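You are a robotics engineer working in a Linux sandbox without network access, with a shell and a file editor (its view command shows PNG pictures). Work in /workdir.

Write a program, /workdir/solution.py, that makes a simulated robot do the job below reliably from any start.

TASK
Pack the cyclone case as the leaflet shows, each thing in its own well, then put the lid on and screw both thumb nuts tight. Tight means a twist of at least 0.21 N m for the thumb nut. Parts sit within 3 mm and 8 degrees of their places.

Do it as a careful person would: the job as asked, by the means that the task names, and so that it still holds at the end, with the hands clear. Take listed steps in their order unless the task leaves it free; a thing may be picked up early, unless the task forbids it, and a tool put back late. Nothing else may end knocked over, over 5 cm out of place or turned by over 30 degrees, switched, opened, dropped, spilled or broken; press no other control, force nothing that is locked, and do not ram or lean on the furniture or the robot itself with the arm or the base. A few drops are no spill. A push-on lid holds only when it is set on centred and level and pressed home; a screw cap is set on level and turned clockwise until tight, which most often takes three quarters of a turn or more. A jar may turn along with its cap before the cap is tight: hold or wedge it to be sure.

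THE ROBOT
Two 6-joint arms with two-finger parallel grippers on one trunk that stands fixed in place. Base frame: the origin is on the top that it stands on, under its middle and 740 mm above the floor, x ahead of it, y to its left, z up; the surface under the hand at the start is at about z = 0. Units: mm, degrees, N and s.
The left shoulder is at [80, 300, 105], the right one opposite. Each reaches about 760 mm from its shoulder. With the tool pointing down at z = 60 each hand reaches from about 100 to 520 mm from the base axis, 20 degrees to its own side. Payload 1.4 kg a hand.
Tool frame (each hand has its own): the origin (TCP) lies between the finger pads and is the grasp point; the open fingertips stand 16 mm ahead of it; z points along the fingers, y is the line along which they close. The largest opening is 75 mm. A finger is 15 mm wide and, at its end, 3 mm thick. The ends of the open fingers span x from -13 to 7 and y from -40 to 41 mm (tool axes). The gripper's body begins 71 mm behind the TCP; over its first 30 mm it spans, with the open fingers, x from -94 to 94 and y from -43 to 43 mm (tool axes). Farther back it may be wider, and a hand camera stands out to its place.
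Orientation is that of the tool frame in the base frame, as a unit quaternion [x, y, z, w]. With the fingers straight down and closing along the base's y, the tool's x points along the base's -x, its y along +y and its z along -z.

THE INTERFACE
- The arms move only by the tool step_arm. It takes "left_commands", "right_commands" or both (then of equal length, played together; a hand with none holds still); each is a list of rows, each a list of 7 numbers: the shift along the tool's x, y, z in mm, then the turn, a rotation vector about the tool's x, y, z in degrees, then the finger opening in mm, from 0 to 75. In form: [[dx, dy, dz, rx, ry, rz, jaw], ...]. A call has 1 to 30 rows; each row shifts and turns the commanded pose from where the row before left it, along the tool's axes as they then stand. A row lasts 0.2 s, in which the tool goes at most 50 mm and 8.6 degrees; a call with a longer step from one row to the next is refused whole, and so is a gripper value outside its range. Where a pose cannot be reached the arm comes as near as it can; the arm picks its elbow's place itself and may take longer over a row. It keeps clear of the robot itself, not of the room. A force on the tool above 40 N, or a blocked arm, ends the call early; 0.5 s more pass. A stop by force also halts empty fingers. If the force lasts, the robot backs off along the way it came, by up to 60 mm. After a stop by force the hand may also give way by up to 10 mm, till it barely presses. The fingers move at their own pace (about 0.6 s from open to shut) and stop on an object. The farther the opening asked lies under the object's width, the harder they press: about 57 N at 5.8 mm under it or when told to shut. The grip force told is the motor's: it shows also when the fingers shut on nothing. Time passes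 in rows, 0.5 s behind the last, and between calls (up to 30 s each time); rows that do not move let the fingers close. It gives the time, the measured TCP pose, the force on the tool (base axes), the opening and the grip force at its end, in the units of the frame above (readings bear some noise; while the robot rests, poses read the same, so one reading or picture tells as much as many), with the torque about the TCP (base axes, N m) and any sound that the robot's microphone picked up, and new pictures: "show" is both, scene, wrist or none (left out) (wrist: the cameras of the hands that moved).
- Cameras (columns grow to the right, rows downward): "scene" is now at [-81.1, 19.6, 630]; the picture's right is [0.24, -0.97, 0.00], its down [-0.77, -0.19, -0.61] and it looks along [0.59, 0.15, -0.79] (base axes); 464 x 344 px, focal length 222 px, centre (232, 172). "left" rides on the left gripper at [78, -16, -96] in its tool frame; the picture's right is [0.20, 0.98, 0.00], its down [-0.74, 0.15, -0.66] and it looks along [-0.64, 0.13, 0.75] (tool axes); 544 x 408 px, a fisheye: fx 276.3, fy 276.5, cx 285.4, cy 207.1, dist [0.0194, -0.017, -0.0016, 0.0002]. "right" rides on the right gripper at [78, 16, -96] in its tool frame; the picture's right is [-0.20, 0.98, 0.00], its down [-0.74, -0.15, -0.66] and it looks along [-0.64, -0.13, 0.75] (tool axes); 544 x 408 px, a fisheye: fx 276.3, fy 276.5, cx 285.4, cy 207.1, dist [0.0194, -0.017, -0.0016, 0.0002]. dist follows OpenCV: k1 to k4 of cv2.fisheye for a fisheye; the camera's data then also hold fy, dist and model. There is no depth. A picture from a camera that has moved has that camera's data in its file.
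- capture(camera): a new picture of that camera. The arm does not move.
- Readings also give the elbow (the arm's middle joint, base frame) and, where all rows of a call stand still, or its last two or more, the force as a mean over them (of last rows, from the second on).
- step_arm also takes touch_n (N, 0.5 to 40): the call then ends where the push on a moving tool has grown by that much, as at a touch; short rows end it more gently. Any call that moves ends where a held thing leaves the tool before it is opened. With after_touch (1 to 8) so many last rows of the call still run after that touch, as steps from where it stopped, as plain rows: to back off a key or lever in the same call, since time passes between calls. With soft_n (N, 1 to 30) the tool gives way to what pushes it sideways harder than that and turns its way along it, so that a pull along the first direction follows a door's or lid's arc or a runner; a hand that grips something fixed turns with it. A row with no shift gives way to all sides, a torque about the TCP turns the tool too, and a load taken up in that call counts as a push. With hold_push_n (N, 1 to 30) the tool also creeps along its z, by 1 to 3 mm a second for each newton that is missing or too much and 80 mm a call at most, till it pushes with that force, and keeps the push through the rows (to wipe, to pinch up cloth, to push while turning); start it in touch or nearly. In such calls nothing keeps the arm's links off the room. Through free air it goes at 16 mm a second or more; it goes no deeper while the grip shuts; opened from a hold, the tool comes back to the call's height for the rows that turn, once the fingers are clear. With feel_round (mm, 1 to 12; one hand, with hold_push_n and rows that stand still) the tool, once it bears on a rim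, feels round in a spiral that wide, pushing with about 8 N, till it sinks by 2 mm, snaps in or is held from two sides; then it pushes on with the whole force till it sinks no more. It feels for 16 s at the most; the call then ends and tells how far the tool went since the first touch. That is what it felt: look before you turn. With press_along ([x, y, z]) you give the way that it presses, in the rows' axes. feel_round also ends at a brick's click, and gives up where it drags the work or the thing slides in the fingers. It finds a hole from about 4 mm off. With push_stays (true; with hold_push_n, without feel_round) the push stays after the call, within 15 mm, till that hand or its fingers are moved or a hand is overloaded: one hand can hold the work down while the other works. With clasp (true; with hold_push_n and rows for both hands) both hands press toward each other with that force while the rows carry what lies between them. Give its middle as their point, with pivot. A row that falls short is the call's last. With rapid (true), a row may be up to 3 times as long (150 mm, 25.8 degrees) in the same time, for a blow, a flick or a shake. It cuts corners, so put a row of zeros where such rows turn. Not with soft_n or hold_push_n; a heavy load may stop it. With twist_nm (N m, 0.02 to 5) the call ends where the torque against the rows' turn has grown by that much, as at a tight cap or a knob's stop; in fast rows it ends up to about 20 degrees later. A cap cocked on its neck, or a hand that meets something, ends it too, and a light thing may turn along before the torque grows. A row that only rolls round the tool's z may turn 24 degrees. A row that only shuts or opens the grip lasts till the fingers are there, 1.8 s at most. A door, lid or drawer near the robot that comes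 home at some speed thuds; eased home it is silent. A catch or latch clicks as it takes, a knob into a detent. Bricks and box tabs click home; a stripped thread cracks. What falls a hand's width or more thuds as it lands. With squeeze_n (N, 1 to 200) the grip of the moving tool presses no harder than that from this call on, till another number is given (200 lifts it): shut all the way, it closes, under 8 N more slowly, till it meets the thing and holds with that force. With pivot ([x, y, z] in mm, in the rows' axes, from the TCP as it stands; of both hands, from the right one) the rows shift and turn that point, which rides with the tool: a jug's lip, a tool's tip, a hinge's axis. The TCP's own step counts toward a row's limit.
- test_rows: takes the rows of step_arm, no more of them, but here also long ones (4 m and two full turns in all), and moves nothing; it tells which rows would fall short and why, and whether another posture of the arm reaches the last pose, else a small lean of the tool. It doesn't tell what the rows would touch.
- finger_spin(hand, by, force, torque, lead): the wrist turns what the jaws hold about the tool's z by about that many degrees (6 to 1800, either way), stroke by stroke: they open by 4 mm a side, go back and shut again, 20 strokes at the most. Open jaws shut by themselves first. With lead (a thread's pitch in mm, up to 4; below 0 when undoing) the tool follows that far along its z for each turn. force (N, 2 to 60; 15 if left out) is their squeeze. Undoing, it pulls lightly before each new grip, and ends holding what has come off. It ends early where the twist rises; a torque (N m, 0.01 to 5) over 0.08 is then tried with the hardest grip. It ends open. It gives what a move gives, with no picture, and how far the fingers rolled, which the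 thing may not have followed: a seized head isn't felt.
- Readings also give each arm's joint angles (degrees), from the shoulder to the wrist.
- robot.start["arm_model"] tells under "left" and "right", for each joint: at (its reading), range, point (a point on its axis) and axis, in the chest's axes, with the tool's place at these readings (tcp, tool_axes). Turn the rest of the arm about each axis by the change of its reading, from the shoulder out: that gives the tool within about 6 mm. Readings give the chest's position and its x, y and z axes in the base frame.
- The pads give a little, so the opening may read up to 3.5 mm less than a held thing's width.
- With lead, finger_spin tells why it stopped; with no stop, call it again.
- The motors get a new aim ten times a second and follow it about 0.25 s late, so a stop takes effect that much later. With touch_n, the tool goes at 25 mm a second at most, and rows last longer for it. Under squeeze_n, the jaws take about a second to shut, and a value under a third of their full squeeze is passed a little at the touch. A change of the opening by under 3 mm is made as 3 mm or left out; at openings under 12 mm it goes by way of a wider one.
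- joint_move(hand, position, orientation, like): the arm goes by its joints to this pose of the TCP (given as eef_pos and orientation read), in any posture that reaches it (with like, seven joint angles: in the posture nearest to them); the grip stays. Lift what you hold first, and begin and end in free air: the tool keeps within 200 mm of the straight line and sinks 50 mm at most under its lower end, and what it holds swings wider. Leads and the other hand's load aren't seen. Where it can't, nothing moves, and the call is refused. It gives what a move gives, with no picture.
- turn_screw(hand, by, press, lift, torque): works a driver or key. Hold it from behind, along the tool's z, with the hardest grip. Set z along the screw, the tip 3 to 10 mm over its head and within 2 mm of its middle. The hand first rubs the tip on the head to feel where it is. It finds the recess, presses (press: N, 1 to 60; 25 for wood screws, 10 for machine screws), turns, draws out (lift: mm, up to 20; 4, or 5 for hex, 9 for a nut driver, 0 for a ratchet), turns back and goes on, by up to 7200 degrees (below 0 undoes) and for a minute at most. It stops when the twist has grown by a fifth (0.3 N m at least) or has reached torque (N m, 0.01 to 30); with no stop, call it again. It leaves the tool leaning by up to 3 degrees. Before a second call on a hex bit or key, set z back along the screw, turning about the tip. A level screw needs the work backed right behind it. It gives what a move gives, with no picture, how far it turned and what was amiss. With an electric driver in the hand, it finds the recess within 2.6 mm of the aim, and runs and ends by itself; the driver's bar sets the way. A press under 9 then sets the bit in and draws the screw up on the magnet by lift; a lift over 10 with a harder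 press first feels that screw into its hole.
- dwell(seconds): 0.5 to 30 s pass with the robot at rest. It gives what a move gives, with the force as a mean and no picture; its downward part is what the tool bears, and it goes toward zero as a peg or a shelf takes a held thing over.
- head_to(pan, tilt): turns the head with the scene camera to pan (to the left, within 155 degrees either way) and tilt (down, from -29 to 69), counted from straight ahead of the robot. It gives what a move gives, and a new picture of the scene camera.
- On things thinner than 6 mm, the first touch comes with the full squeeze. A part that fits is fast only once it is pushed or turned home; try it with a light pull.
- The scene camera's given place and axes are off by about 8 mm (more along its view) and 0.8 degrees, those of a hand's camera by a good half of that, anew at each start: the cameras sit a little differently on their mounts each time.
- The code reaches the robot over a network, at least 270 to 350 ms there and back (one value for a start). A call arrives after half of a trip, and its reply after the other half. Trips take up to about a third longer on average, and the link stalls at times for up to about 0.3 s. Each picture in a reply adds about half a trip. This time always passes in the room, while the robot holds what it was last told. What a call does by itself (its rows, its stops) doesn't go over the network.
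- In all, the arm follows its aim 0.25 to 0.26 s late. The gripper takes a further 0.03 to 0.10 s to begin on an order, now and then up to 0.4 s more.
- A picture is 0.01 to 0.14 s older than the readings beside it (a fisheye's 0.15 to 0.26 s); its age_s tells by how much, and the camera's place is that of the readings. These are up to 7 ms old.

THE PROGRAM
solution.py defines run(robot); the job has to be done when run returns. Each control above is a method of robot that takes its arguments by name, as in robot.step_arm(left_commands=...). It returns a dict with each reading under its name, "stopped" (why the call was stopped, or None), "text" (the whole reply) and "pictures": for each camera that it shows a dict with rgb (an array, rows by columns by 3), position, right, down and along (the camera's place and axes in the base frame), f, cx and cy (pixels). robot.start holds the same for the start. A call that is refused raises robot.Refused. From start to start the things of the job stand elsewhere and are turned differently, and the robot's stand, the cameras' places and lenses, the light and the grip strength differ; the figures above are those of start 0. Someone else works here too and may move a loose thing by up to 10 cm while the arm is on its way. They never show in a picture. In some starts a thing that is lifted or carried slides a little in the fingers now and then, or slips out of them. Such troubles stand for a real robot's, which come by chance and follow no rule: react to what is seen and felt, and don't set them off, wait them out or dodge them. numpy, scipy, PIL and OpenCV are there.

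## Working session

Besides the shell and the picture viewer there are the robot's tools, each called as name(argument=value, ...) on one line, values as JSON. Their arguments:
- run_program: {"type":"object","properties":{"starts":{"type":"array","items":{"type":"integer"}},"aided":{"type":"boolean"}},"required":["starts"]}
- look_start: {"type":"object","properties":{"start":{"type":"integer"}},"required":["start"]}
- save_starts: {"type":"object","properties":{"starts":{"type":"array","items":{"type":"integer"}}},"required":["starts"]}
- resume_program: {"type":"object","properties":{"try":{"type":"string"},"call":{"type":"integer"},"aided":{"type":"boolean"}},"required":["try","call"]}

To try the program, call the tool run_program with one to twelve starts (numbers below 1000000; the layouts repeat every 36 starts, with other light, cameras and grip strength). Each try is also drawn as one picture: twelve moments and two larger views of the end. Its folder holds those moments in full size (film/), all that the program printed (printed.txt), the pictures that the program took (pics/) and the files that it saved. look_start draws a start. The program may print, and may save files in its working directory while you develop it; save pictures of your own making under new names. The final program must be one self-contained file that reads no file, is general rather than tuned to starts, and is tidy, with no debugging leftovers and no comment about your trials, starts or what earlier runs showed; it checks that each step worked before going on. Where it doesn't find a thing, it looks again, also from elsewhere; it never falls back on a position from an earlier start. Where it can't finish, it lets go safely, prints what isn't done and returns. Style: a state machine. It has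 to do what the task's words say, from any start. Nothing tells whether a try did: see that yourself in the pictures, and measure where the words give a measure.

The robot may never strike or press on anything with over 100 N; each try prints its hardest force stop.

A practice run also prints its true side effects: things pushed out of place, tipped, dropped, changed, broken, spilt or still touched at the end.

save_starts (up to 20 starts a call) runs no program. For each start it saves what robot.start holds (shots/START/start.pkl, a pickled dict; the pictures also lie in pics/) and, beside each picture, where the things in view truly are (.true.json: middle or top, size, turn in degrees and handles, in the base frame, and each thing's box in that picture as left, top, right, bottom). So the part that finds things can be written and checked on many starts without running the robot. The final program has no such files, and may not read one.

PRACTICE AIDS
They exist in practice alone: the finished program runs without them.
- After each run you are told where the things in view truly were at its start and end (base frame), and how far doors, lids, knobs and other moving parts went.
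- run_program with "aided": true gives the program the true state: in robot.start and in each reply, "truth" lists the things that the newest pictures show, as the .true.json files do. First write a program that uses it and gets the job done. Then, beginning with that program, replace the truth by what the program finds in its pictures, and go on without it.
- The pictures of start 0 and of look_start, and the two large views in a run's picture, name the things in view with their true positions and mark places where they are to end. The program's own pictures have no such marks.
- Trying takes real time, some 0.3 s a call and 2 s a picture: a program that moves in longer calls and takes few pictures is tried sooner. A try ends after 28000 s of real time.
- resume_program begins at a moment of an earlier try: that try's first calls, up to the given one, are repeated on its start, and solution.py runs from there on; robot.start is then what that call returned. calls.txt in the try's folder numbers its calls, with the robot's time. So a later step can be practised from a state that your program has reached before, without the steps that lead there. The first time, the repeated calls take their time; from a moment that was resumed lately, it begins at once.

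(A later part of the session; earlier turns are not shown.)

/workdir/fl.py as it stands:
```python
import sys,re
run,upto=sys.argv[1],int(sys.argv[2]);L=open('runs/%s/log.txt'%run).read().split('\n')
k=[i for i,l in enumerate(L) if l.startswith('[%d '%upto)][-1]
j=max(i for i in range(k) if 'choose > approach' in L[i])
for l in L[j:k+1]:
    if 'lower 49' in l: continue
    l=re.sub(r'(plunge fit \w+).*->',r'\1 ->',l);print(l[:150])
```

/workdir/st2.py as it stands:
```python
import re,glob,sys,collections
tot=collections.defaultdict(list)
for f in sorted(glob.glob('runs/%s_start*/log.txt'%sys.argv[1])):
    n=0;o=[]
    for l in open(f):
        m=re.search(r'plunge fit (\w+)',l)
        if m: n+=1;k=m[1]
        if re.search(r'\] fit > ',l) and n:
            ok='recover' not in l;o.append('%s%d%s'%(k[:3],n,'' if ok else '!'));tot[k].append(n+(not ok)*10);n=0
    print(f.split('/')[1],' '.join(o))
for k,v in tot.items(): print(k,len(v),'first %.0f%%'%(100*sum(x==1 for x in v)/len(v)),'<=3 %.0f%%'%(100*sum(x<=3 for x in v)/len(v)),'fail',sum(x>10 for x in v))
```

```bash
cd /workdir; grep -B1 "doesn't show clearly" runs/031_start*/log.txt | grep "look" | cut -c10-120; python fl.py 031_start25 61;python fl.py 031_start25 134; python fl.py 031_start25 147; python fl.py 031_start26 409; python fl.py 031_start30 335; python st2.py 031
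```

```text
start18/log.txt-[466 951]    look bandage loose fit 2.7 25/66 err [0.3 -0.0 -0.5] tilt 0/0
start18/log.txt-[503 1035]    look bandage loose fit 2.6 30/81 err [0.3 -0.1 -0.5] tilt 0/0
start18/log.txt-[660 1466]    look nut loose unseen 
start18/log.txt-[668 1478]    look nut loose unseen 
start21/log.txt-[315 687]    look bandage loose fit 2.8 26/67 err [0.3 0.4 -0.7] tilt 0/0
start21/log.txt-[353 777]    look bandage loose fit 2.8 24/64 err [0.2 0.3 -0.7] tilt 0/0
start25/log.txt-[400 871]    look bandage loose fit 2.8 25/67 err [-0.5 -0.3 -0.8] tilt 0/0
start25/log.txt-[445 968]    look bandage loose fit 2.8 22/72 err [-0.5 -0.3 -0.8] tilt 0/0
start25/log.txt-[620 1445]    look nut loose unseen 
start25/log.txt-[628 1458]    look nut loose unseen 
start26/log.txt-[343 702]    look candle loose fit 0.6 2/37 err [-44.4 51.7 -0.2] tilt 0/0
start28/log.txt-[442 940]    look bandage loose fit 2.7 23/73 err [0.2 0.1 -0.8] tilt 0/0
start28/log.txt-[622 1418]    look nut loose unseen 
start28/log.txt-[630 1430]    look nut loose unseen 
start29/log.txt-[546 1206]    look nut loose unseen 
start29/log.txt-[556 1231]    look nut loose unseen 
start32/log.txt-[413 877]    look bandage loose fit 3.0 27/70 err [-0.0 0.2 -0.6] tilt 0/0
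[51 134] choose > approach battery right cost 7 lean 15 open 55 at [62 -155 29] -> (20, 71) cpu 3
[54 147]    look battery loose fit 1.8 74/88 err [-0.3 0.1 -1.8] tilt 0/0
[56 151]    look battery loose fit 1.8 83/96 err [-0.2 0.1 -1.8] tilt 0/0
[59 157]    plunge approach battery [0.2 -0.8 1.4 1.8] [0.1 -0.8 0.8 -0.1] -> [0.1 -0.3 -0.7 -8.9] F [-0 -0 2]
[61 159] SETBACK approach Setback('out of reach')
[61 159] approach > recover  cpu 1
[124 298] choose > approach battery right cost 15 lean 25 open 55 at [63 -156 29] -> (-24, 71) cpu 1
[128 314]    look battery loose fit 1.7 74/82 err [-0.0 0.1 -1.7] tilt 0/0
[130 317]    look battery loose fit 1.4 92/104 err [0.0 0.1 -1.7] tilt 0/0
[132 320]    plunge approach battery [0.1 -0.9 -0.7 0.5] -> [-0.1 -0.1 -0.8 -22.7] F [-2 0 0]
[134 322] SETBACK approach Setback('out of reach')
[134 322] approach > recover  cpu 0
[138 327] choose > approach battery right cost 21 lean 30 open 55 at [63 -156 29] -> (-24, 71) cpu 1
[140 331]    look battery loose fit 1.4 73/83 err [0.0 0.1 -1.7] tilt 0/0
[142 334]    look battery loose fit 1.1 88/98 err [0.0 0.1 -1.7] tilt 0/0
[145 340]    plunge approach battery [-0.1 1.7 -0.9 -0.1] [-0.3 -0.6 -0.0 1.2] -> [-0.0 -1.2 -0.4 -22.4] F [-0 0 2]
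[147 342] SETBACK approach Setback('out of reach')
[147 342] approach > recover  cpu 0
[393 799] choose > approach candle left cost 24 lean 54 open 52 at [712 297 28] -> table[140 60 0] cpu 1
[395 806]    look candle loose fit 3.8 12/13 err [-1.9 0.2 -0.0] tilt 0/0
[397 809]    look candle loose fit 2.1 40/65 err [-1.9 0.2 -0.0] tilt 0/0
[399 814]    plunge approach candle [0.2 -0.3 0.3 1.4] -> [0.2 0.6 -0.6 -3.4] F [-1 -0 2]
[400 815] approach > grip  cpu 0
[400 815]    at 
[401 817] grip > lift 28.7 cpu 0
[403 820]    look candle held fit 3.5 42/55 err [-1.0 -1.1 -2.2] tilt 3/1
[403 820] lift > carry  cpu 0
[405 826]    look candle held fit 3.8 37/57 err [-0.1 -0.3 -0.7] tilt 1/2
[405 826] carry > set_down  cpu 0
[409 831] SETBACK set_down Setback('out of reach')
[409 831] set_down > recover  cpu 0
[301 657] choose > approach candle left cost 5 lean 0 open 52 at [217 185 28] -> (-13, -71) cpu 2
[303 662]    look candle loose fit 3.1 30/32 err [-0.2 -0.9 -0.6] tilt 0/0
[305 665]    look candle loose fit 3.2 39/40 err [-0.2 -0.8 -0.6] tilt 0/0
[307 670]    plunge approach candle [0.3 0.2 -0.4 0.0] -> [0.1 -0.3 -0.6 -0.6] F [-1 -1 1]
[307 670] approach > grip  cpu 1
[307 670]    at 
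[308 672] grip > lift 28.9 cpu 0
[310 674]    look candle held fit 2.9 22/42 err [1.3 -0.9 -11.0] tilt 7/0
[310 674] lift > carry  cpu 0
[312 678]    look candle held fit 3.2 20/39 err [0.2 0.4 -10.8] tilt 4/6
[312 678] carry > fit  cpu 0
[314 681]    look candle held fit 3.3 20/37 err [-0.3 -0.3 -10.7] tilt 0/7
[316 686]    plunge fit candle -> [-2.5 0.6 -0.7 -1.0] F [-1 1 2]
[316 686] fit > sink  cpu 0
[317 687]    lower 13 foot [-0.4 0.0 28.6] tilt 0.7 F [2 -4 12]
[320 702] SETBACK sink Setback("the candle doesn't go down")
[320 702] sink > recover  cpu 0
[323 706]    look candle held fit 3.1 19/36 err [-0.2 0.7 -10.3] tilt 3/7
[323 706] recover > carry  cpu 0
[325 708]    look candle held fit 3.1 19/36 err [-0.6 -0.0 -10.3] tilt 3/6
[325 708] carry > fit  cpu 0
[327 712]    look candle held fit 3.4 17/34 err [-0.8 0.2 -11.0] tilt 0/7
[331 720]    plunge fit candle -> [-2.5 0.1 -0.6 -1.2] F [-1 -1 3]
[331 720] fit > sink  cpu 0
[332 722]    lower 13 foot [-0.5 0.1 28.6] tilt 0.6 F [1 -5 12]
[335 736] SETBACK sink Setback("the candle doesn't go down")
[335 736] sink > recover  cpu 0
031_start18 bat1 bat2 bat5 bat6 fla1 tub2 rad1 tor1 tin2 tin7 can1 can1 can1 mat2 ban1 lid1 nut1 nut1
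031_start21 bat1 bat1 bat1 bat1 fla1 tub2 rad1 tor1 tin1 tin1 can1 can1 can1 mat2 ban1 lid1 nut1 nut1
031_start24 bat1 bat2 bat2 bat2 fla1 tub2 rad8 tor1 tin3 tin1 can1 can1 can3 ban1 mat2 lid1 nut1 nut4
031_start25 bat2 bat1 bat2 bat2 fla1 tub1 rad1 tor3 tin1 tin1 can1 can1 can1 mat2 ban1 lid1 nut2 nut1
031_start26 bat1 bat1 bat5 bat1 fla1 tub1 rad9! rad3 tor1 tin1 tin2 can1 can1 can1 ban1 mat5 lid1 nut1 nut1
031_start27 bat1 bat1 bat1 bat1 tub3 fla3 rad1 tor1 tin1 tin1 can1 can1 can1 ban1 mat2 lid1 nut1 nut1
031_start28 bat1 bat2 bat1 bat1 tub2 fla2 rad2 tor1 tin1 tin2 can1 can1 can3 mat2 ban1 lid1 nut1 nut4
031_start29 bat1 bat1 bat1 bat1 tub1 fla1 rad4 tor1 tin1 tin1 can1 can1 can2 ban1 mat3 lid2 nut1 nut1
031_start30 bat1 bat1 bat1 bat1 fla1 tub1 tor2 rad1 tin1 tin1 can2 can1 can1 can1 can1 mat1 ban1 lid1 nut1 nut1
031_start31 
031_start32 bat1 bat1 bat1 bat1 tub1 fla2 rad9! rad3 tor1 tin1 tin2 can1 can1 can1 mat1 ban1 lid1 nut2 nut2
031_start33 bat1 bat2 bat2 bat1 fla1 tub1 rad2 tor1 tin4 tin4 can1 can1 can1 mat8 ban3 lid1 nut1 nut2
battery 44 first 70% <=3 93% fail 0
flask 11 first 73% <=3 100% fail 0
tube 11 first 55% <=3 100% fail 0
radio 13 first 38% <=3 69% fail 2
torch 11 first 82% <=3 100% fail 0
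tin 22 first 64% <=3 86% fail 0
candle 35 first 89% <=3 100% fail 0
matchbox 11 first 18% <=3 82% fail 0
bandage 11 first 91% <=3 100% fail 0
lid 11 first 91% <=3 100% fail 0
nut 22 first 73% <=3 91% fail 0
```

```bash
cd /workdir && wc -l src/*.py && cat build.sh
```

```text
   162 src/a_geom.py
    28 src/b_colours.py
   135 src/b_model.py
   130 src/b_zkit.py
   723 src/c_vision.py
   270 src/d_move.py
   216 src/d_plan.py
   536 src/e_job.py
  2200 total
#!/bin/bash
# ./build.sh [extra files...]  -> lib.py always; solution.py = lib + extras when extras are given or "final"
cd /workdir
cat src/[a-e]_*.py > lib.py
if [ "$1" = final ]; then cp lib.py solution.py; elif [ -n "$1" ]; then cat lib.py "$@" > solution.py; fi
```

```bash
cd /workdir && cat src/d_move.py
```

```text
# ---------------------------------------------------------------- room to move

FAR = 30.0


def cloud(shape, count):
    """Corners and surface samples of a shape."""
    corners = np.vstack([s.points[::1 + len(s.points) // 20] for s in shape.solids if s.bulky])
    return np.vstack([corners, shape.skin(count)[0]])


CLOUDS = {kind: cloud(shape, 60 + int(shape.radius)) for kind, shape in SHAPES.items()}
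CLOUDS["lid"] = np.vstack([CLOUDS["lid"], *(np.linspace(a, b, 20) for a, b in SHAPES["lid"].solids[0].ends if a[2] + b[2] < 1)])
FINGER_CLOUDS = [cloud(Shape(*finger.solids[:2]), 200) for finger in FINGERS]
FINGER_TIPS = FINGERS[0].solids[0].points
HAND_CLOUD = {hand: np.vstack([cloud(GRIPPER, 220), cloud(STALK[hand], 110)]) for hand in HANDS}
LINK_CLOUDS = [cloud(UPPER_ARM, 40), cloud(FOREARM, 90), cloud(WRIST_BLOCK, 60)]


class Room:
    """How clear one arm, and what it holds, stays of everything else."""

    def __init__(self, world, hand, without=(), extra=(), parked=True):
        self.hand, self.floor, tool, other = hand, world.floor, world.tool[hand], HANDS[hand == "left"]
        self.parts = [(LEAFLET_BULK if b.kind == "leaflet" else SHAPES[b.kind], b.pose())
                      for b in world.present() if b not in without and b.parent is not tool]
        self.parts += [(POLE, EYE), (FOOT, shift(*BASE[other][:2])), *extra]
        self.foot = [(FOOT, shift(*BASE[hand][:2]))]
        self.other_arm = world.arm_parts(other, parked)
        self.loads = [apply(inv(tool.pose()) @ b.pose(), CLOUDS[b.kind]) for b in world.present() if b.parent is tool]

    @staticmethod
    def gaps(points, parts):
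        """For each row of points, the least distance to the parts, FAR at most."""
        flat = points.reshape(-1, 3)
        x, y, z = np.float32(flat.T)
        gap = np.full(len(flat), FAR)
        for shape, pose in parts:
            corners = apply(pose, shape.box)
            low, high = corners.min(0) - FAR, corners.max(0) + FAR
            i = np.flatnonzero((z < high[2]) & (x > low[0]) & (x < high[0]) & (y > low[1]) & (y < high[1]))
            if len(i):
                gap[i] = np.minimum(gap[i], shape.distance(apply(inv(pose), flat[i])))
        return gap.reshape(points.shape[:-1]).min(-1)

    def around(self, points):
        return np.minimum(self.gaps(points, self.parts + self.foot), points[..., 2].min(-1) + 2 - self.floor)

    def fingers(self, tools, opening):
        return self.around(np.concatenate([apply(tools @ shift(y=side * opening / 2), c) for c, side in zip(FINGER_CLOUDS, (-1, 1))], -2))

    def rest(self, q):
        """Clearance of all but the fingers; links farther from the fingertips need more."""
        *frames, tools = links(self.hand, q)
        hand = apply(tools, HAND_CLOUD[self.hand])
        arm = np.concatenate([apply(f, c) for f, c in zip(frames, LINK_CLOUDS)], -2)
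        return np.min([self.around(hand) - 2, self.gaps(arm, self.parts) - 8,
                       self.gaps(np.concatenate([hand, arm], -2), self.other_arm) - 5,
                       self.gaps(apply(inv(frames[0]), hand), [(UPPER_ARM, EYE)]) + 10], 0)

    def clearance(self, q, opening):
        tools = forward(self.hand, q)
        return np.min([self.rest(q), self.fingers(tools, opening), *(self.around(apply(tools, load)) for load in self.loads)], 0)

    def route(self, start, goal, opening):
        """Joint angles along a clear way through the air, or None."""
        ends = self.clearance(np.array([start, goal]), opening)
        tucked = [np.array([[q[0], shoulder, elbow, 80, 0, q[5]] for q in (start, goal)])
                  for shoulder, elbow in ((20, -35), (0, -15), (-20, 5), (-10, -35), (-35, -5), (-45, 15), (-35, -40))]
        lifted = [np.array([start, goal]) - (0, shoulder, elbow, 0, 0, 0) for shoulder, elbow in ((6, 3), (14, 4), (24, -6), (24, 10))]
        ways = [[start, goal]] + [[start, *via[pick], goal] for via in lifted + tucked for pick in ([0], [1], [0, 1])]
        ways += [[start, up[0], *via, up[1], goal] for up in lifted[1:3] for via in tucked]
        ways.sort(key=lambda w: norm(np.diff(w, axis=0)).sum())
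        ways += [[start, *(lifted[1] + RANDOM.normal(0, (12, 14, 14, 25, 20, 30), (2, 6))), goal] for _ in range(150)]
        best, most = None, -6.0
        for way in ways:
            if len(way) > 2 and slack(np.array(way[1:-1])).min() < 1:
                continue
            path = resample(self.hand, np.array(way), 22, 8)
            spots = place(forward(self.hand, path))
            wanted = np.minimum(18, np.minimum(*(end + 0.15 * norm(spots - spots[k]) for end, k in zip(ends - 1, (0, -1)))))
            gap = self.clearance(path, opening)
            spare = np.min(gap - wanted)
            if spare >= 0:
                return path
            if spare > most and gap.min() > min(*ends, 6) - 1:
                best, most = path, spare
        return best


def resample(hand, way, step, swing):
    """Joint angles along straight joint moves, at most so many mm and degrees of the tool apart."""
    dense = np.vstack([np.linspace(a, b, 8, endpoint=False) for a, b in zip(way, way[1:])] + [way[-1]])
    tools = forward(hand, dense)
    moves = untwist(inv(tools[:-1]) @ tools[1:])
    run = np.r_[0, np.cumsum(np.maximum(norm(moves[:, 3:]) / step, norm(moves[:, :3]) / swing) + 1e-9)]
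    at = np.linspace(0, run[-1], int(np.ceil(run[-1])) + 1)
    return np.stack([np.interp(at, run, joint) for joint in dense.T], -1)


def line(start, goal, count=8):
    """Poses along a straight move."""
    share = np.linspace(0, 1, count + 1)[:, None]
    return start @ twist(share * untwist(inv(start) @ goal))


def viewpoints(room, target, distance, now, shun=(), slant=0):
    """Joint angles from which the hand's camera sees a point at about some slant from above, the best first."""
    bearing, tilt, roll = (a.ravel() for a in np.meshgrid(np.arange(0, 360, 20), np.arange(8, 70, 10), np.arange(0, 360, 20)))
    sight = shift(*target) @ turn(2, bearing) @ turn(1, 180 - tilt) @ shift(z=-distance)
    q = inverse(room.hand, sight @ turn(2, roll) @ turn(0, -14) @ inv(MOUNT[room.hand]))
    cost = abs(tilt - slant) + 0.04 * norm(q - now) + slant * (1 + (sight @ turn(2, roll))[:, 2, 1]) / 6
    for eye in shun:
        cost += np.maximum(0, 35 - between(place(sight) - target, eye - target)) * 2
    i = np.flatnonzero(slack(q) > 4)
    i = i[np.argsort(cost[i])][:150]
    return q[i[room.clearance(q[i], 75) > 18]] if len(i) else q[i]


# ---------------------------------------------------------------- moving
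# A joint trails its command by an offset, by its play in the way it last went, and by the load.

PLAY = np.array([0.2, 0.65, 0.55, 0.38, 0.42, 0.38])
STIFFNESS = np.radians(np.radians([80e3, 80e3, 80e3, 10e3, 10e3, 10e3]))
SCATTER = np.array([0.15, 0.15, 0.15, 0.8, 0.8, 0.8])
CREEP = 0.25
STILL = np.zeros((1, 6))


class Arm:
    """Drives one arm to true poses, and learns how it trails its commands."""

    def __init__(self, robot, world, hand):
        self.robot, self.world, self.hand = robot, world, hand
        self.joints, self.tool = world.joints[hand], world.tool[hand]
        self.reply, self.jaw = robot.start, 75.0
        self.lag = Filter()
        self.offset, self.play, self.load = (self.lag.new_slot() for _ in range(3))
        self.lag.x[self.play] = PLAY
        self.lag.blur(self.play, PLAY / 4)
        self.command = Frame(self.lag, None, tool_of(self.reply, hand), SCATTER / 3)

    def pose(self):
        return self.tool.pose()

    def angles(self):
        return self.joints.angles()

    def reading(self, name):
        return np.array(self.reply[f"{self.hand}_{name}"])

    def take(self, reply, lost=False):
        """Notes a reply; lost tells that the robot has changed the commanded pose by itself."""
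        self.reply = reply
        self.world.read(reply)
        if lost or reply["stopped"] or "out of reach" in reply["text"]:
            pose = tool_of(reply, self.hand)
            exact = "commanded pose is now the measured one" in reply["text"] + str(reply["stopped"])
            self.command.put(None, pose, pose, SCATTER * (1 if exact else 8))
            return False
        return True

    def rows(self, rows, **options):
        """Plays rows of turns and shifts; tells whether they ran to their end."""
        for row in rows:
            self.command.offset = self.command.offset @ twist(row)
        rows = [[*map(float, row[3:]), *map(float, row[:3]), float(self.jaw)] for row in rows]
        return self.take(self.robot.step_arm(**{self.hand + "_commands": rows}, **options), "hold_push_n" in options)

    def weigh(self, sigma):
        """Forgets the load; it may now be about so many newtons."""
        self.lag.fade(self.load, 0.0, np.r_[np.zeros(5), sigma])

    def trailing(self, q, way):
        """How the joints' lags depend on the unknowns of the lag filter."""
        pose, slope = slopes(self.hand, q)
        load = np.zeros((6, 6))
        load[:, 5] = pose[2, :3] @ slope[3:] / STIFFNESS
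        return np.hstack([np.eye(6), np.diag(way), load, np.zeros((6, 6))])

    def aimed(self):
        """The joint angles of the commanded pose."""
        q = np.nan_to_num(inverse(self.hand, self.command.pose()))
        return q if norm(q - self.joints.read) < 25 else self.joints.read

    def drive(self, aims, **options):
        """Commands the joints through some angles; tells whether they ran to their end."""
        margin = np.sqrt(self.lag.cov[self.command.slot, self.command.slot][0, 0])
        aims = [self.aimed(), *np.clip(aims, LOW + margin, HIGH - margin)]
        aims = np.vstack([resample(self.hand, np.array(pair), 44, 7.6)[1:] for pair in zip(aims, aims[1:])])
        poses = np.concatenate([self.command.pose()[None], forward(self.hand, aims)])
        rows = untwist(inv(poses[:-1]) @ poses[1:])
        return all(self.rows(part, **options) for part in np.array_split(rows, (len(rows) + 29) // 30))

    def follow(self, path, step=40.0, swing=6.5, free=True, **options):
        """Goes through true joint angles; tells whether it got to their end.  Free is without contact."""
        before = mark = self.joints.read
        aims = []
        for q in resample(self.hand, path, step, swing)[1:] - (self.angles() - before):
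            mark = np.clip(mark, q - CREEP, q + CREEP)
            way = (q - mark) / CREEP
            aims.append(q + self.trailing(q, way) @ self.lag.x)
        if not self.drive(aims, **options):
            return False
        self.lag.fade(self.offset, np.exp(-norm(self.joints.read - before) / 150), PLAY / 2)
        if free:
            self.learn(way)
        return True

    def learn(self, way):
        lag = self.trailing(self.joints.read, way)
        pose, slope = slopes(self.hand, self.joints.read + lag @ self.lag.x)
        rows = slope @ lag - np.linalg.solve(adjoint(pose), self.command.screws())
        noise = np.hstack([np.diag(SCATTER), slope * PLAY * (0.9 - 0.6 * abs(way))])
        self.lag.measure(rows, untwist(inv(pose) @ self.command.pose()), noise)

    def steer(self, goals, tip, spin):
        """Joint angles that bring a frame on the tool as near as they can to one pose after another."""
        tip = inv(self.joints.pose()) @ self.pose() @ tip
        error, weight = self.angles() - self.joints.read, np.array([1.0, 1.0, spin, 2.0, 2.0, 1.0])
        path = [self.angles()]
        for goal in goals:
            q = path[-1]
            for _ in range(3):
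                pose, slope = slopes(self.hand, q, tip)
                system = np.vstack([slope * weight[:, None], 0.3 * np.eye(6)])
                miss = np.r_[untwist(inv(pose) @ goal) * weight, np.zeros(6)]
                q = q + lsq_linear(system, miss, (LOW + 0.7 + error - q, HIGH - 0.7 + error - q), "bvls").x
            path.append(q)

    def straight(self, *goals, tip=EYE, spin=1.0, step=20.0, **options):
        """Moves a frame on the tool along straight lines through poses."""
        starts = (self.pose() @ tip, *goals)
        poses = np.concatenate([line(a, b, 1 + int(norm(place(b) - place(a)) / 12))[1:] for a, b in zip(starts, goals)])
        return self.follow(self.steer(poses, tip, spin), step, **options)

    def plunge(self, high, low, tolerance, tip=EYE, spin=1.0):
        """Moves a frame on the tool to one pose and straight on to another; tells whether it wasn't stopped.

        Each joint comes to the first pose the way that it goes on, so its play is taken up and its lag is measured.
        """
        top, bottom = self.steer([high, low], tip, spin)[1:] - (self.angles() - self.joints.read)
        way = np.sign(bottom - top)
        lag, run_up = self.trailing(top, way) @ self.lag.x, (bottom - top) / 2 + way * (2.6 * PLAY + 0.2)
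        aside = slopes(self.hand, top, tip)[1] * np.array([0.1, 0.1, 0.7 * spin, 1, 1, 0.1])[:, None]
        lags = []
        while len(lags) < 3 and self.drive(top + lag - np.outer([1, 1, 0.5, 0.25, 0.1, 0], run_up)):
            lags.append(self.aimed() - self.joints.read)
            lag = np.mean(lags, 0)
            if norm(aside @ (top - self.joints.read)) < tolerance:
                break
        if not self.reply["stopped"]:
            self.drive(top + lag + np.outer([0.08, 0.25, 0.5, 0.75, 0.92, 1], bottom - top))
        return not self.reply["stopped"]

    def miss(self, goal, tip=EYE):
        """Turn and shift, in base axes, from a frame on the tool to a goal."""
        pose = self.pose() @ tip
        return (untwist(inv(pose) @ goal).reshape(2, 3) @ pose[:3, :3].T).ravel()

    def set_jaw(self, opening, **options):
        self.jaw = opening
        self.rows(STILL, **options)

    def look(self, kinds=(), fallen=()):
        self.rows(STILL, show="wrist")
        return self.world.observe(self.hand, self.reply["pictures"][self.hand], kinds, fallen)
```

```bash
cd /workdir && cat src/e_job.py
```

```text
# ---------------------------------------------------------------- the job

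THINGS = [kind for kind in KINDS if kind not in ("case", "leaflet")]
TABLE_SPOTS = np.stack(np.meshgrid(np.arange(-480, 461, 40), np.arange(-220, 221, 40), 25), -1).reshape(-1, 3)
MAX_STATES, MAX_SETBACKS, MAX_ROUNDS, MAX_LOOKS = 600, 9, 3, 60
MAX_TURN = 4500
# Torques as the motors read them, with about 0.1 N m of their own friction.
SNUG, TIGHT, VERY_TIGHT = 0.3, 0.38, 0.48


class Setback(Exception):
    """A move didn't come off."""


class Job:
    """The state machine: each state is a method that returns the next one, or None at the end."""

    def __init__(self, robot):
        self.robot, self.world = robot, World(robot.start)
        self.arms = {hand: Arm(robot, self.world, hand) for hand in HANDS}
        self.arm, self.plan, self.station = self.arms["left"], None, None
        self.packed, self.turned, self.inspected = {}, Counter(), False
        self.setbacks, self.eyes = Counter(), []
        self.unseen, self.round, self.watcher = np.ones(len(TABLE_SPOTS), bool), 0, None
        self.state = self.find_case

    def run(self):
        for _ in range(MAX_STATES):
            self.step()
            if not self.state:
                return
        self.finish()

    def step(self):
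        try:
            self.state = self.state()
        except (Setback, self.robot.Refused) as setback:
            print(f"{self.state.__name__}: {setback}")
            self.setbacks[self.plan and self.plan.body] += 1
            self.state = self.recover

    # ---- what is known

    def held(self):
        return next((b for b in self.world.bodies if b.status == "held"), None)

    def missing(self):
        """The kinds of which too few have been seen twice."""
        return [kind for kind in ["case", *THINGS]
                if sum(b.sightings > 1 for b in self.world.present(kind)) < KINDS[kind].count]

    def seated(self, body, seat):
        """Whether a body sits in a seat."""
        if body.kind != seat.kind or body.status != "loose":
            return False
        pose, period = inv(seat_pose(self.world, seat)) @ body.pose(), KINDS[body.kind].period
        off = apply(pose, body.shape.middle[None])[0] - body.shape.middle
        return (norm(off[:2]) < 4 and -12 < off[2] < 5 and between(pose[:3, 2], Z) < 10
                and (not period or abs(wrap(heading(pose[:3, 0]), period)) < 10))

    def take_stock(self):
        """Notes what sits in which seat, and forgets surplus things that were hardly seen."""
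        world = self.world
        for seat in SEATS:
            body = next((b for b in world.present() if self.seated(b, seat)), None)
            if body and seat not in self.packed and seat.kind != "nut":
                world.pack(body, shift(seat.x, seat.y, seat.z))
                self.packed[seat] = body
        for kind in THINGS:
            ranked = sorted(world.present(kind), key=lambda b: (b.status == "loose", -b.sightings))
            for body in ranked[KINDS[kind].count:] if kind not in self.missing() else ():
                if body.sightings < 3 or body.sightings < ranked[KINDS[kind].count - 1].sightings / 2:
                    body.status = "lost"

    def open_seats(self):
        """The empty seats of the first step that isn't done."""
        return next(filter(None, ([seat for seat in step if seat not in self.packed] for step in STEPS)), [])

    # ---- moves

    def use(self, hand):
        """Parks the other arm."""
        other, self.watcher = self.arms[HANDS[hand == "left"]], None
        if norm(other.angles() - PARK[other.hand]) > 20:
            self.travel(other, PARK[other.hand])
        self.arm = self.arms[hand]
        return self.arm

    def travel(self, arm, q):
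        """Takes an arm through the air to joint angles."""
        path = Room(self.world, arm.hand, parked=False).route(arm.angles(), q, arm.reading("width"))
        if path is None:
            raise Setback("no clear way")
        if not arm.follow(path):
            raise Setback(arm.reply["stopped"] or "out of reach")

    def move(self, *goals, **options):
        """Moves the hand along straight lines through poses; a move that falls short is tried once more."""
        if not self.arm.straight(*goals, **options) and (self.arm.reply["stopped"] or not self.arm.straight(goals[-1], **options)):
            raise Setback(self.arm.reply["stopped"] or "out of reach")

    def plunge(self, *way, **options):
        if not self.arm.plunge(*way, **options):
            raise Setback(self.arm.reply["stopped"])

    def withdraw(self):
        """Lifts the hand from its station to the standoff."""
        start = self.arm.pose()
        self.move(shift(z=self.station.rise) @ start, shift(*self.station.lift) @ start, step=25)

    def look(self, kinds=()):
        """Takes a picture with the working hand, and looks in it for what is missing."""
        missing = self.missing()
        lost = [b.kind for b in self.world.bodies if b.status == "lost" and (b.sightings > 1 or b.strayed)]
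        view = self.arm.look(list(dict.fromkeys([*kinds, *missing])), [k for k in missing if k in lost or self.round])
        self.mark_seen(view)
        if self.watcher:
            self.watcher.look()
        return view

    def mark_seen(self, view):
        spots = apply(self.world.case.pose(), TABLE_SPOTS)
        eye, local = place(view.camera), apply(inv(view.camera), spots)
        pixels, depth = view.lens.pixels(local), front(self.world.render(self.arm.hand)[2])[0]
        self.unseen &= ~(view.lens.inside(pixels, 45) & (norm(local) < np.minimum(370, depth[view.lens.index(pixels)[1]] + 25))
                         & (between(eye - spots, Z) < 55))

    def go_look(self, target, hands=HANDS, distances=(260, 330, 400), shun=()):
        """Brings a hand's camera over a point; tells whether one could get there."""
        for hand in sorted(hands, key=lambda h: norm(BASE[h] - target) - 80 * (h == self.arm.hand)):
            room = Room(self.world, hand)
            for distance in distances:
                for q in viewpoints(room, target, distance, self.arms[hand].angles(), shun)[:40:13]:
                    arm = self.use(hand)
                    path = Room(self.world, hand, parked=False).route(arm.angles(), q, 75)
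                    if path is not None:
                        arm.jaw = 75
                        if not arm.follow(path):
                            raise Setback(arm.reply["stopped"] or "out of reach")
                        return True
        return False

    def look_again(self, body):
        """Looks at a thing from another side."""
        if self.go_look(body.middle(), shun=[place(self.world.camera[self.arm.hand].pose())]):
            self.look(THINGS)

    # ---- states: finding things

    def find_case(self):
        world, pictures = self.world, self.robot.start["pictures"]
        for hand in HANDS:
            world.observe(hand, pictures[hand])
        picture = pictures["scene"]
        for pan, tilt in ((0, 55), (25, 50), (-25, 50), (10, 40), (55, 45), (-55, 45), (10, 60)):
            view = world.observe("scene", picture, ["case"])
            if world.present("case"):
                world.find_leaflet("scene", view)
                return self.calibrate
            picture = self.robot.head_to(pan=pan, tilt=tilt)["pictures"]["scene"]
        return None

    def calibrate(self):
        """Each hand's camera looks at the case, which tells the errors of its arm."""
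        for hand, side in zip(HANDS, (-1, 1)):
            eyes = []
            for x, y, distance in ((0, 0, 330), (70 * side, -70, 260)):
                if self.go_look(apply(self.world.case.pose(), np.array([[x, y, 20.0]]))[0], [hand], distance + np.arange(0, 200, 50), eyes):
                    view = self.look() if eyes else self.arm.look()
                    eyes.append(place(view.camera))
        return self.survey

    def survey(self):
        """Looks at doubtful things and unseen parts of the table till nothing is missing."""
        world = self.world
        self.take_stock()
        missing = self.missing()
        if not missing:
            world.floor, self.eyes, self.round = 0.0, [], 0
            return self.choose
        if self.round >= MAX_ROUNDS or len(self.eyes) >= MAX_LOOKS:
            return self.finish
        spots = apply(world.case.pose(), TABLE_SPOTS)
        doubtful = [b for b in world.present(*missing) if b.sightings < 2]
        if doubtful:
            target = min((b.middle() for b in doubtful), key=lambda p: norm(p - place(self.arm.pose())))
        elif self.unseen.any():
            hints = [b.middle() for b in world.bodies if b.status == "lost" and b.kind in missing and b.sightings > 1]
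            near = np.min([norm(spots - hint) for hint in hints], 0) / 60 if hints else norm(spots - place(self.arm.pose())) / 500
            crowd = (norm(spots[:, None] - spots[self.unseen]) < 130).sum(1)
            target = spots[np.argmax(self.unseen * crowd * np.exp(-near))]
        else:
            self.unseen[:], self.round = True, self.round + 1
            return self.survey
        self.unseen &= norm(spots - target) > 50
        if self.go_look(target, shun=[eye for eye in self.eyes if norm((eye - target)[:2]) < 250]):
            self.eyes.append(place(self.look().camera))
        for body in doubtful:
            if body.sightings < 2 and norm(body.middle() - target) < 30:
                body.status = "lost"
        return self.survey

    def choose(self):
        """Plans the next move of the leaflet's first step that isn't done."""
        self.take_stock()
        if self.missing():
            self.unseen[:] = True
            return self.survey
        seats = self.open_seats()
        if not self.inspected and (not seats or seats[0] not in WELLS):
            return self.inspect
        if not seats:
            return self.finish
        bodies = [b for b in self.world.present(*(seat.kind for seat in seats))
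                  if b.status == "loose" and self.setbacks[b] < MAX_SETBACKS]
        started = [(b, seat) for b in bodies for seat in seats if self.seated(b, seat)]
        self.plan = plan_screwing(self.world, *started[0]) if started else plan_step(self.world, bodies, seats, self.setbacks)
        if self.plan:
            return self.approach
        for body in bodies:
            self.setbacks[body] += 2
            self.look_again(body)
        return self.choose if bodies else self.finish

    def inspect(self):
        """Looks into the case from two sides, and takes back what doesn't show in its well."""
        world, evidence = self.world, np.zeros((len(self.packed), 2))
        for x in pm(60):
            if self.go_look(apply(world.case.pose(), np.array([[x, 0, 50.0]]))[0]):
                view = self.look()
                depth = front(world.render(self.arm.hand)[2])[0]
                empty = depth, np.full(len(depth), PAINT["foam"])
                evidence += [view.match(body.shape, body.pose(), empty, 3) for body in self.packed.values()]
        gone = [seat for seat, (gain, area) in zip(self.packed, evidence) if gain < -0.3 * area - 100 and world.present("case")]
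        for seat in gone:
            world.unpack(self.packed.pop(seat))
        self.inspected = not gone
        return self.choose

    # ---- states: picking

    def sight(self, planned, closely):
        """Looks at the thing to pick; gives the tool's pose for its grip, or None if things lie otherwise than planned."""
        body, station = self.plan.body, self.station
        self.look()
        pose = body.pose() @ inv(planned) @ station.pose
        moved, tool, others = untwist(inv(station.pose) @ pose), pose @ station.hold, Room(self.world, station.hand, [body])
        if (body.status != "loose" or self.missing() or norm(moved[3:]) > 8 or norm(moved[:3]) > 8
                or min(others.fingers(tool, station.opening), others.rest(inverse(station.hand, tool)[None])[0]) < 0.3):
            return None
        if (not body.fit.fair if body.fit and body.fit.marks > 20 else closely) and self.setbacks[body] < 2:
            raise Setback(f"the {body.kind} doesn't show clearly")
        return tool

    def approach(self):
        """Goes to the standoff over a thing, and then lower, as long as the pictures show it where it was."""
        body, station = self.plan.body, self.plan.pick
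        self.station, planned, arm = station, body.pose(), self.use(station.hand)
        standoff, above = shift(*station.lift) @ station.pose @ station.hold, shift(z=min(station.rise, 30))
        arm.jaw = station.opening
        self.travel(arm, leaning(self.world, arm.hand, standoff)[0])
        tool = self.sight(planned, False)
        if tool is None:
            return self.choose
        self.move(above @ tool)
        tool = self.sight(planned, True)
        if tool is None:
            self.move(standoff)
            return self.choose
        self.plunge(above @ tool, tool, 1.5)
        for tolerance in (3.5, 3, 3, 4):
            if norm(arm.miss(tool)[3:]) > tolerance:
                self.move(tool, step=2)
        if norm(arm.miss(tool)[3:]) > 5:
            raise Setback(f"the hand didn't get to the {body.kind}")
        pose = tool @ inv(station.hold)
        if norm(untwist(inv(pose) @ body.pose())[:3]) > 10 and not body.round:
            body.lay(pose, ASKEW / 2)
        return self.screw if self.plan.stroke else self.grip

    def shut(self, squeeze=None):
        """Shuts the fingers on the thing, and checks by their opening that they have it."""
        arm, kind = self.arm, self.plan.body.kind
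        arm.set_jaw(0, squeeze_n=squeeze or KINDS[kind].squeeze)
        self.gripped = arm.reading("width")
        if abs(self.gripped + 1.5 - self.station.width) > 5:
            arm.set_jaw(self.station.opening)
            raise Setback(f"the fingers shut to {self.gripped} mm on the {kind}")

    def grip(self):
        arm, body = self.arm, self.plan.body
        self.shut()
        self.world.grasp(arm.hand, body)
        arm.weigh(4.0 if body.kind == "lid" else 1.5)
        return self.lift

    def check_grip(self):
        if self.arm.reading("width") < self.gripped - 5:
            raise Setback(f"the {self.plan.body.kind} has slipped out")

    def lift(self):
        self.withdraw()
        self.check_grip()
        self.look()
        return self.carry

    # ---- states: putting

    def carry(self):
        """Takes the held thing to the standoff over its seat or, where its grip doesn't suit that, over the table."""
        arm, plan, world = self.arm, self.plan, self.world
        body, hold = plan.body, inv(plan.body.pose()) @ arm.pose()
        holds = Holds(hold[None], np.array([self.gripped + 1.5]), np.zeros(1))
        goals = [(plan.seat, seat_pose(world, plan.seat))] if plan.seat and world.present("case") else []
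        goals += [(None, plan.goal)] * (plan.goal is not None)
        spare = [pose for spot in free_spots(world, body) for pose in table_poses(body, spot, True)]
        goals += [(None, pose) for pose in sorted(spare, key=lambda pose: pose[2, 2] < 0.9)]
        for seat, goal in goals:
            self.station = stations(world, arm.hand, body, goal, holds, seat)[0]
            if self.station:
                self.setbacks[body] += bool(plan.seat and not seat)
                self.plan = plan._replace(seat=seat, goal=None if seat else goal)
                self.spin = inv(goal) @ self.station.pose
                self.travel(arm, leaning(world, arm.hand, shift(*self.station.lift) @ self.station.pose @ hold)[0])
                self.check_grip()
                self.look()
                if (norm(untwist(inv(hold) @ inv(body.pose()) @ arm.pose())[:3]) > 6
                        or seat and not (world.present("case") and norm(place(seat_pose(world, seat) - goal)) < 12)):
                    return self.carry
                return self.set_down if not seat else self.watch if seat.kind == "lid" else self.fit
        raise Setback(f"no place for the {body.kind}")

    def watch(self):
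        """The lid hides the case from its own hand's camera, so the other hand comes to look from the side."""
        other, middle = self.arms[HANDS[self.arm.hand == "left"]], place(self.world.case.pose())
        target = middle + 90 * unit((BASE[other.hand] - middle) * (1, 1, 0))
        room = Room(self.world, other.hand, parked=False)
        for distance in (280, 340, 400):
            for q in viewpoints(room, target, distance, other.angles(), slant=60)[:40:13]:
                if room.route(other.angles(), q, 75) is not None:
                    other.jaw = 75
                    self.travel(other, q)
                    self.watcher = other
                    self.look()
                    return self.fit
        return self.fit

    def deepest(self):
        """The height of the held thing's foot to which it is taken, so that the fingers stay out of the wells."""
        return max(self.plan.seat.z + 1, FOAM + 3 - apply(self.station.hold, FINGER_TIPS)[:, 2].min())

    def aim(self, height):
        """The pose of the held thing over its goal, with its foot at a height."""
        seat = self.plan.seat
        return (seat_pose(self.world, seat._replace(z=height)) if seat else shift(z=height) @ self.plan.goal) @ self.spin

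    def load(self):
        """The options that make a move steer the held thing."""
        return {"tip": inv(self.arm.pose()) @ self.plan.body.pose(), "spin": 0.1 if self.plan.body.round else 1.0}

    def lower(self, height, **options):
        self.move(self.aim(height), **self.load(), **options)
        self.check_grip()

    def stir(self, height):
        """Rubs the held thing round its seat, turning it a little to and fro."""
        goal = self.aim(height)
        ring = [goal @ shift(2.5 * np.cos(a), 2.5 * np.sin(a)) @ turn(2, 1.2 * np.sin(1.5 * a)) for a in np.arange(12) * np.pi / 3]
        self.move(*ring, goal, step=2.5, free=False, **self.load())
        self.check_grip()

    def foot(self):
        """Where the held thing's foot is, from the middle of its seat on the table's level."""
        return place(inv(seat_pose(self.world, self.plan.seat._replace(z=0))) @ self.plan.body.pose())

    def fit(self):
        """Lines the thing up over its seat and lowers it; while it doesn't sink in, the aim goes round in a spiral.

        A thing that meets the rim skids as the joints give, so the next aim lies a little against that way.
        """
        body, seat = self.plan.body, self.plan.seat
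        low = seat.mouth - 12 if seat.kind == "nut" else max(seat.mouth - 12, self.deepest())
        lead = EYE
        for attempt in range(9):
            self.lower(seat.mouth + 9)
            self.look()
            spread = np.sqrt(max(attempt - 1, 0))
            aside = turn(2, 137.5 * attempt) @ shift(0.55 * spread) @ turn(2, 0.25 * spread * (-1) ** attempt - 137.5 * attempt)
            top, bottom = (lead @ self.aim(height) @ aside for height in (seat.mouth + 5, low))
            self.plunge(top, bottom, 0.6, **self.load())
            self.check_grip()
            if self.foot()[2] < np.clip(low + 3.7, seat.mouth - 4, seat.mouth - 2):
                return self.release if seat.kind == "nut" else self.sink
            lead = shift(*0.2 * (place(bottom) - place(body.pose()))[:2])
            if self.foot()[2] > seat.mouth - 2.5:
                self.world.touch(body, self.world.case, seat.mouth)
        raise Setback(f"the {body.kind} doesn't go into its seat")

    def sink(self):
        """Takes the thing down in its seat; the lid has to get past the foam's edge."""
        lid, low = self.plan.seat.kind == "lid", self.deepest()
        self.lower(low - 3 * lid, free=False, step=10)
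        for depth in (1, 5, 9, None):
            if lid:
                self.look()
            if self.foot()[2] < low + (1.2 if lid else 4 if depth else 9):
                return self.release
            if depth:
                self.stir(low - depth)
        raise Setback(f"the {self.plan.body.kind} doesn't go down")

    def set_down(self):
        self.lower(12)
        self.lower(-2.5, free=False, step=4)
        return self.release

    def release(self):
        """Lets go, lifts the hand and looks at how the thing has come to rest."""
        arm, body, seat = self.arm, self.plan.body, self.plan.seat
        arm.set_jaw(self.station.opening)
        if seat:
            pose = seat_pose(self.world, seat) @ self.spin
            body.lay(pose, ASKEW)
            body.put(self.world.case, pose @ shift(z=12), pose, SEATED)
        else:
            body.lay(shift(*(body.middle() - apply(self.station.pose, body.shape.middle[None])[0])[:2]) @ self.station.pose)
        self.world.state.blur(self.world.case.slot, NUDGE)
        arm.weigh(0)
        self.withdraw()
        self.look()
        if seat and not self.seated(body, seat):
            raise Setback(f"the {body.kind} doesn't sit in its seat")
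        return self.choose

    # ---- states: screwing

    def wound(self):
        """The clockwise angle of the hand about the stud, from its station."""
        middle = np.mean(self.plan.stroke)
        pose = inv(self.station.pose) @ self.arm.pose() @ inv(self.station.hold)
        return middle + wrap(-heading(pose[:3, 0]) - middle)

    def arc(self, angle, depth=0.0):
        """Poses that turn the hand about the stud to an angle, some mm below its station."""
        start, station = self.wound(), self.station
        offset = (place(seat_pose(self.world, self.plan.seat)) - place(station.pose)) * (1, 1, 0) - depth * Z
        return shift(*offset) @ station.pose @ turn(2, -np.linspace(start, angle, 2 + int(abs(angle - start) / 12))[1:]) @ station.hold

    def screw(self):
        """Turns the nut on by one stroke, till it is snug."""
        arm, body, (first, last) = self.arm, self.plan.body, self.plan.stroke
        self.turned[body] += last - first
        if self.turned[body] > MAX_TURN:
            self.turned[body] = MAX_TURN / 2
            raise Setback("the nut doesn't get tight")
        self.move(*self.arc(first))
        self.shut()
        arm.straight(*self.arc(last, 3), free=False, twist_nm=SNUG)
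        stopped, torque = arm.reply["stopped"], arm.reading("moment")[2]
        arm.set_jaw(self.station.opening)
        if stopped and "torque grew" not in stopped:
            raise Setback(stopped)
        return self.tighten if stopped or torque > 0.8 * SNUG else self.screw

    def tighten(self):
        """Turns on in small steps with the hardest grip, till the resting hand reads more than the twist asked."""
        arm, body, seat, world = self.arm, self.plan.body, self.plan.seat, self.world
        self.move(*self.arc(self.plan.stroke[0]))
        self.shut(200)
        torques = []
        while len(torques) < 15 and min(torques[-2:], default=0) < VERY_TIGHT:
            stud = inv(arm.pose()) @ seat_pose(world, seat)
            arm.rows(np.vstack([untwist(stud @ turn(2, -1.5) @ inv(stud)), STILL, STILL]))
            torques.append(arm.reading("moment")[2])
        arm.set_jaw(self.station.opening)
        if np.mean(torques[-3:]) < TIGHT:
            return self.screw
        self.move(*self.arc(0))
        home = shift(seat.x, seat.y, TRAY + LID)
        body.put(world.case, world.case.pose() @ home, world.case.pose() @ home, SEATED)
        self.withdraw()
        self.look()
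        if not self.seated(body, seat._replace(z=TRAY + LID - 1)):
            raise Setback("the nut isn't down on the lid")
        world.pack(body, home)
        self.packed[seat] = body
        return self.choose

    # ---- states: troubles and the end

    def recover(self):
        """After a setback: lifts the hand, and puts down what it holds or looks for what it has lost."""
        arm, body = self.arm, self.held()
        if sum(self.setbacks.values()) > 5 * MAX_SETBACKS or body and self.setbacks[body] > MAX_SETBACKS + 2:
            return self.finish
        arm.rows(STILL)
        if body and arm.reading("width") < self.gripped - 5:
            body.lay(body.pose())
            body.status, body = "lost", None
            arm.weigh(0)
        low = body.shape.lowest(body.pose()) if body else place(arm.pose())[2] - 25
        if low < 85:
            arm.straight(shift(z=95 - low) @ arm.pose())
        if not body:
            arm.set_jaw(75)
            self.look()
            body = self.plan and self.plan.body
            if body and body.status == "loose" and not (body.fit and body.fit.good):
                self.look_again(body)
            return self.choose
        self.look()
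        if self.setbacks[body] > 1:
            self.plan = self.plan._replace(seat=None, goal=None)
        return self.carry

    def finish(self):
        """Lets go of anything held on what lies under it, takes the hands clear, and tells what isn't done."""
        arm, body = self.arm, self.held()
        if body:
            start, low = arm.pose(), body.shape.lowest(body.pose())
            arm.straight(shift(z=-low) @ start, free=False, touch_n=6)
            arm.set_jaw(min(self.gripped + 14, 75))
            body.lay(body.pose(), ASKEW)
            arm.straight(start)
        for arm in self.arms.values():
            try:
                self.travel(arm, PARK[arm.hand])
            except Setback as setback:
                print(f"The {arm.hand} arm stays where it is: {setback}")
        undone = [seat.kind for seat in SEATS if seat not in self.packed]
        print("Not done: " + ", ".join(undone) if undone else "The case is packed and closed.")


def run(robot):
    Job(robot).run()
```

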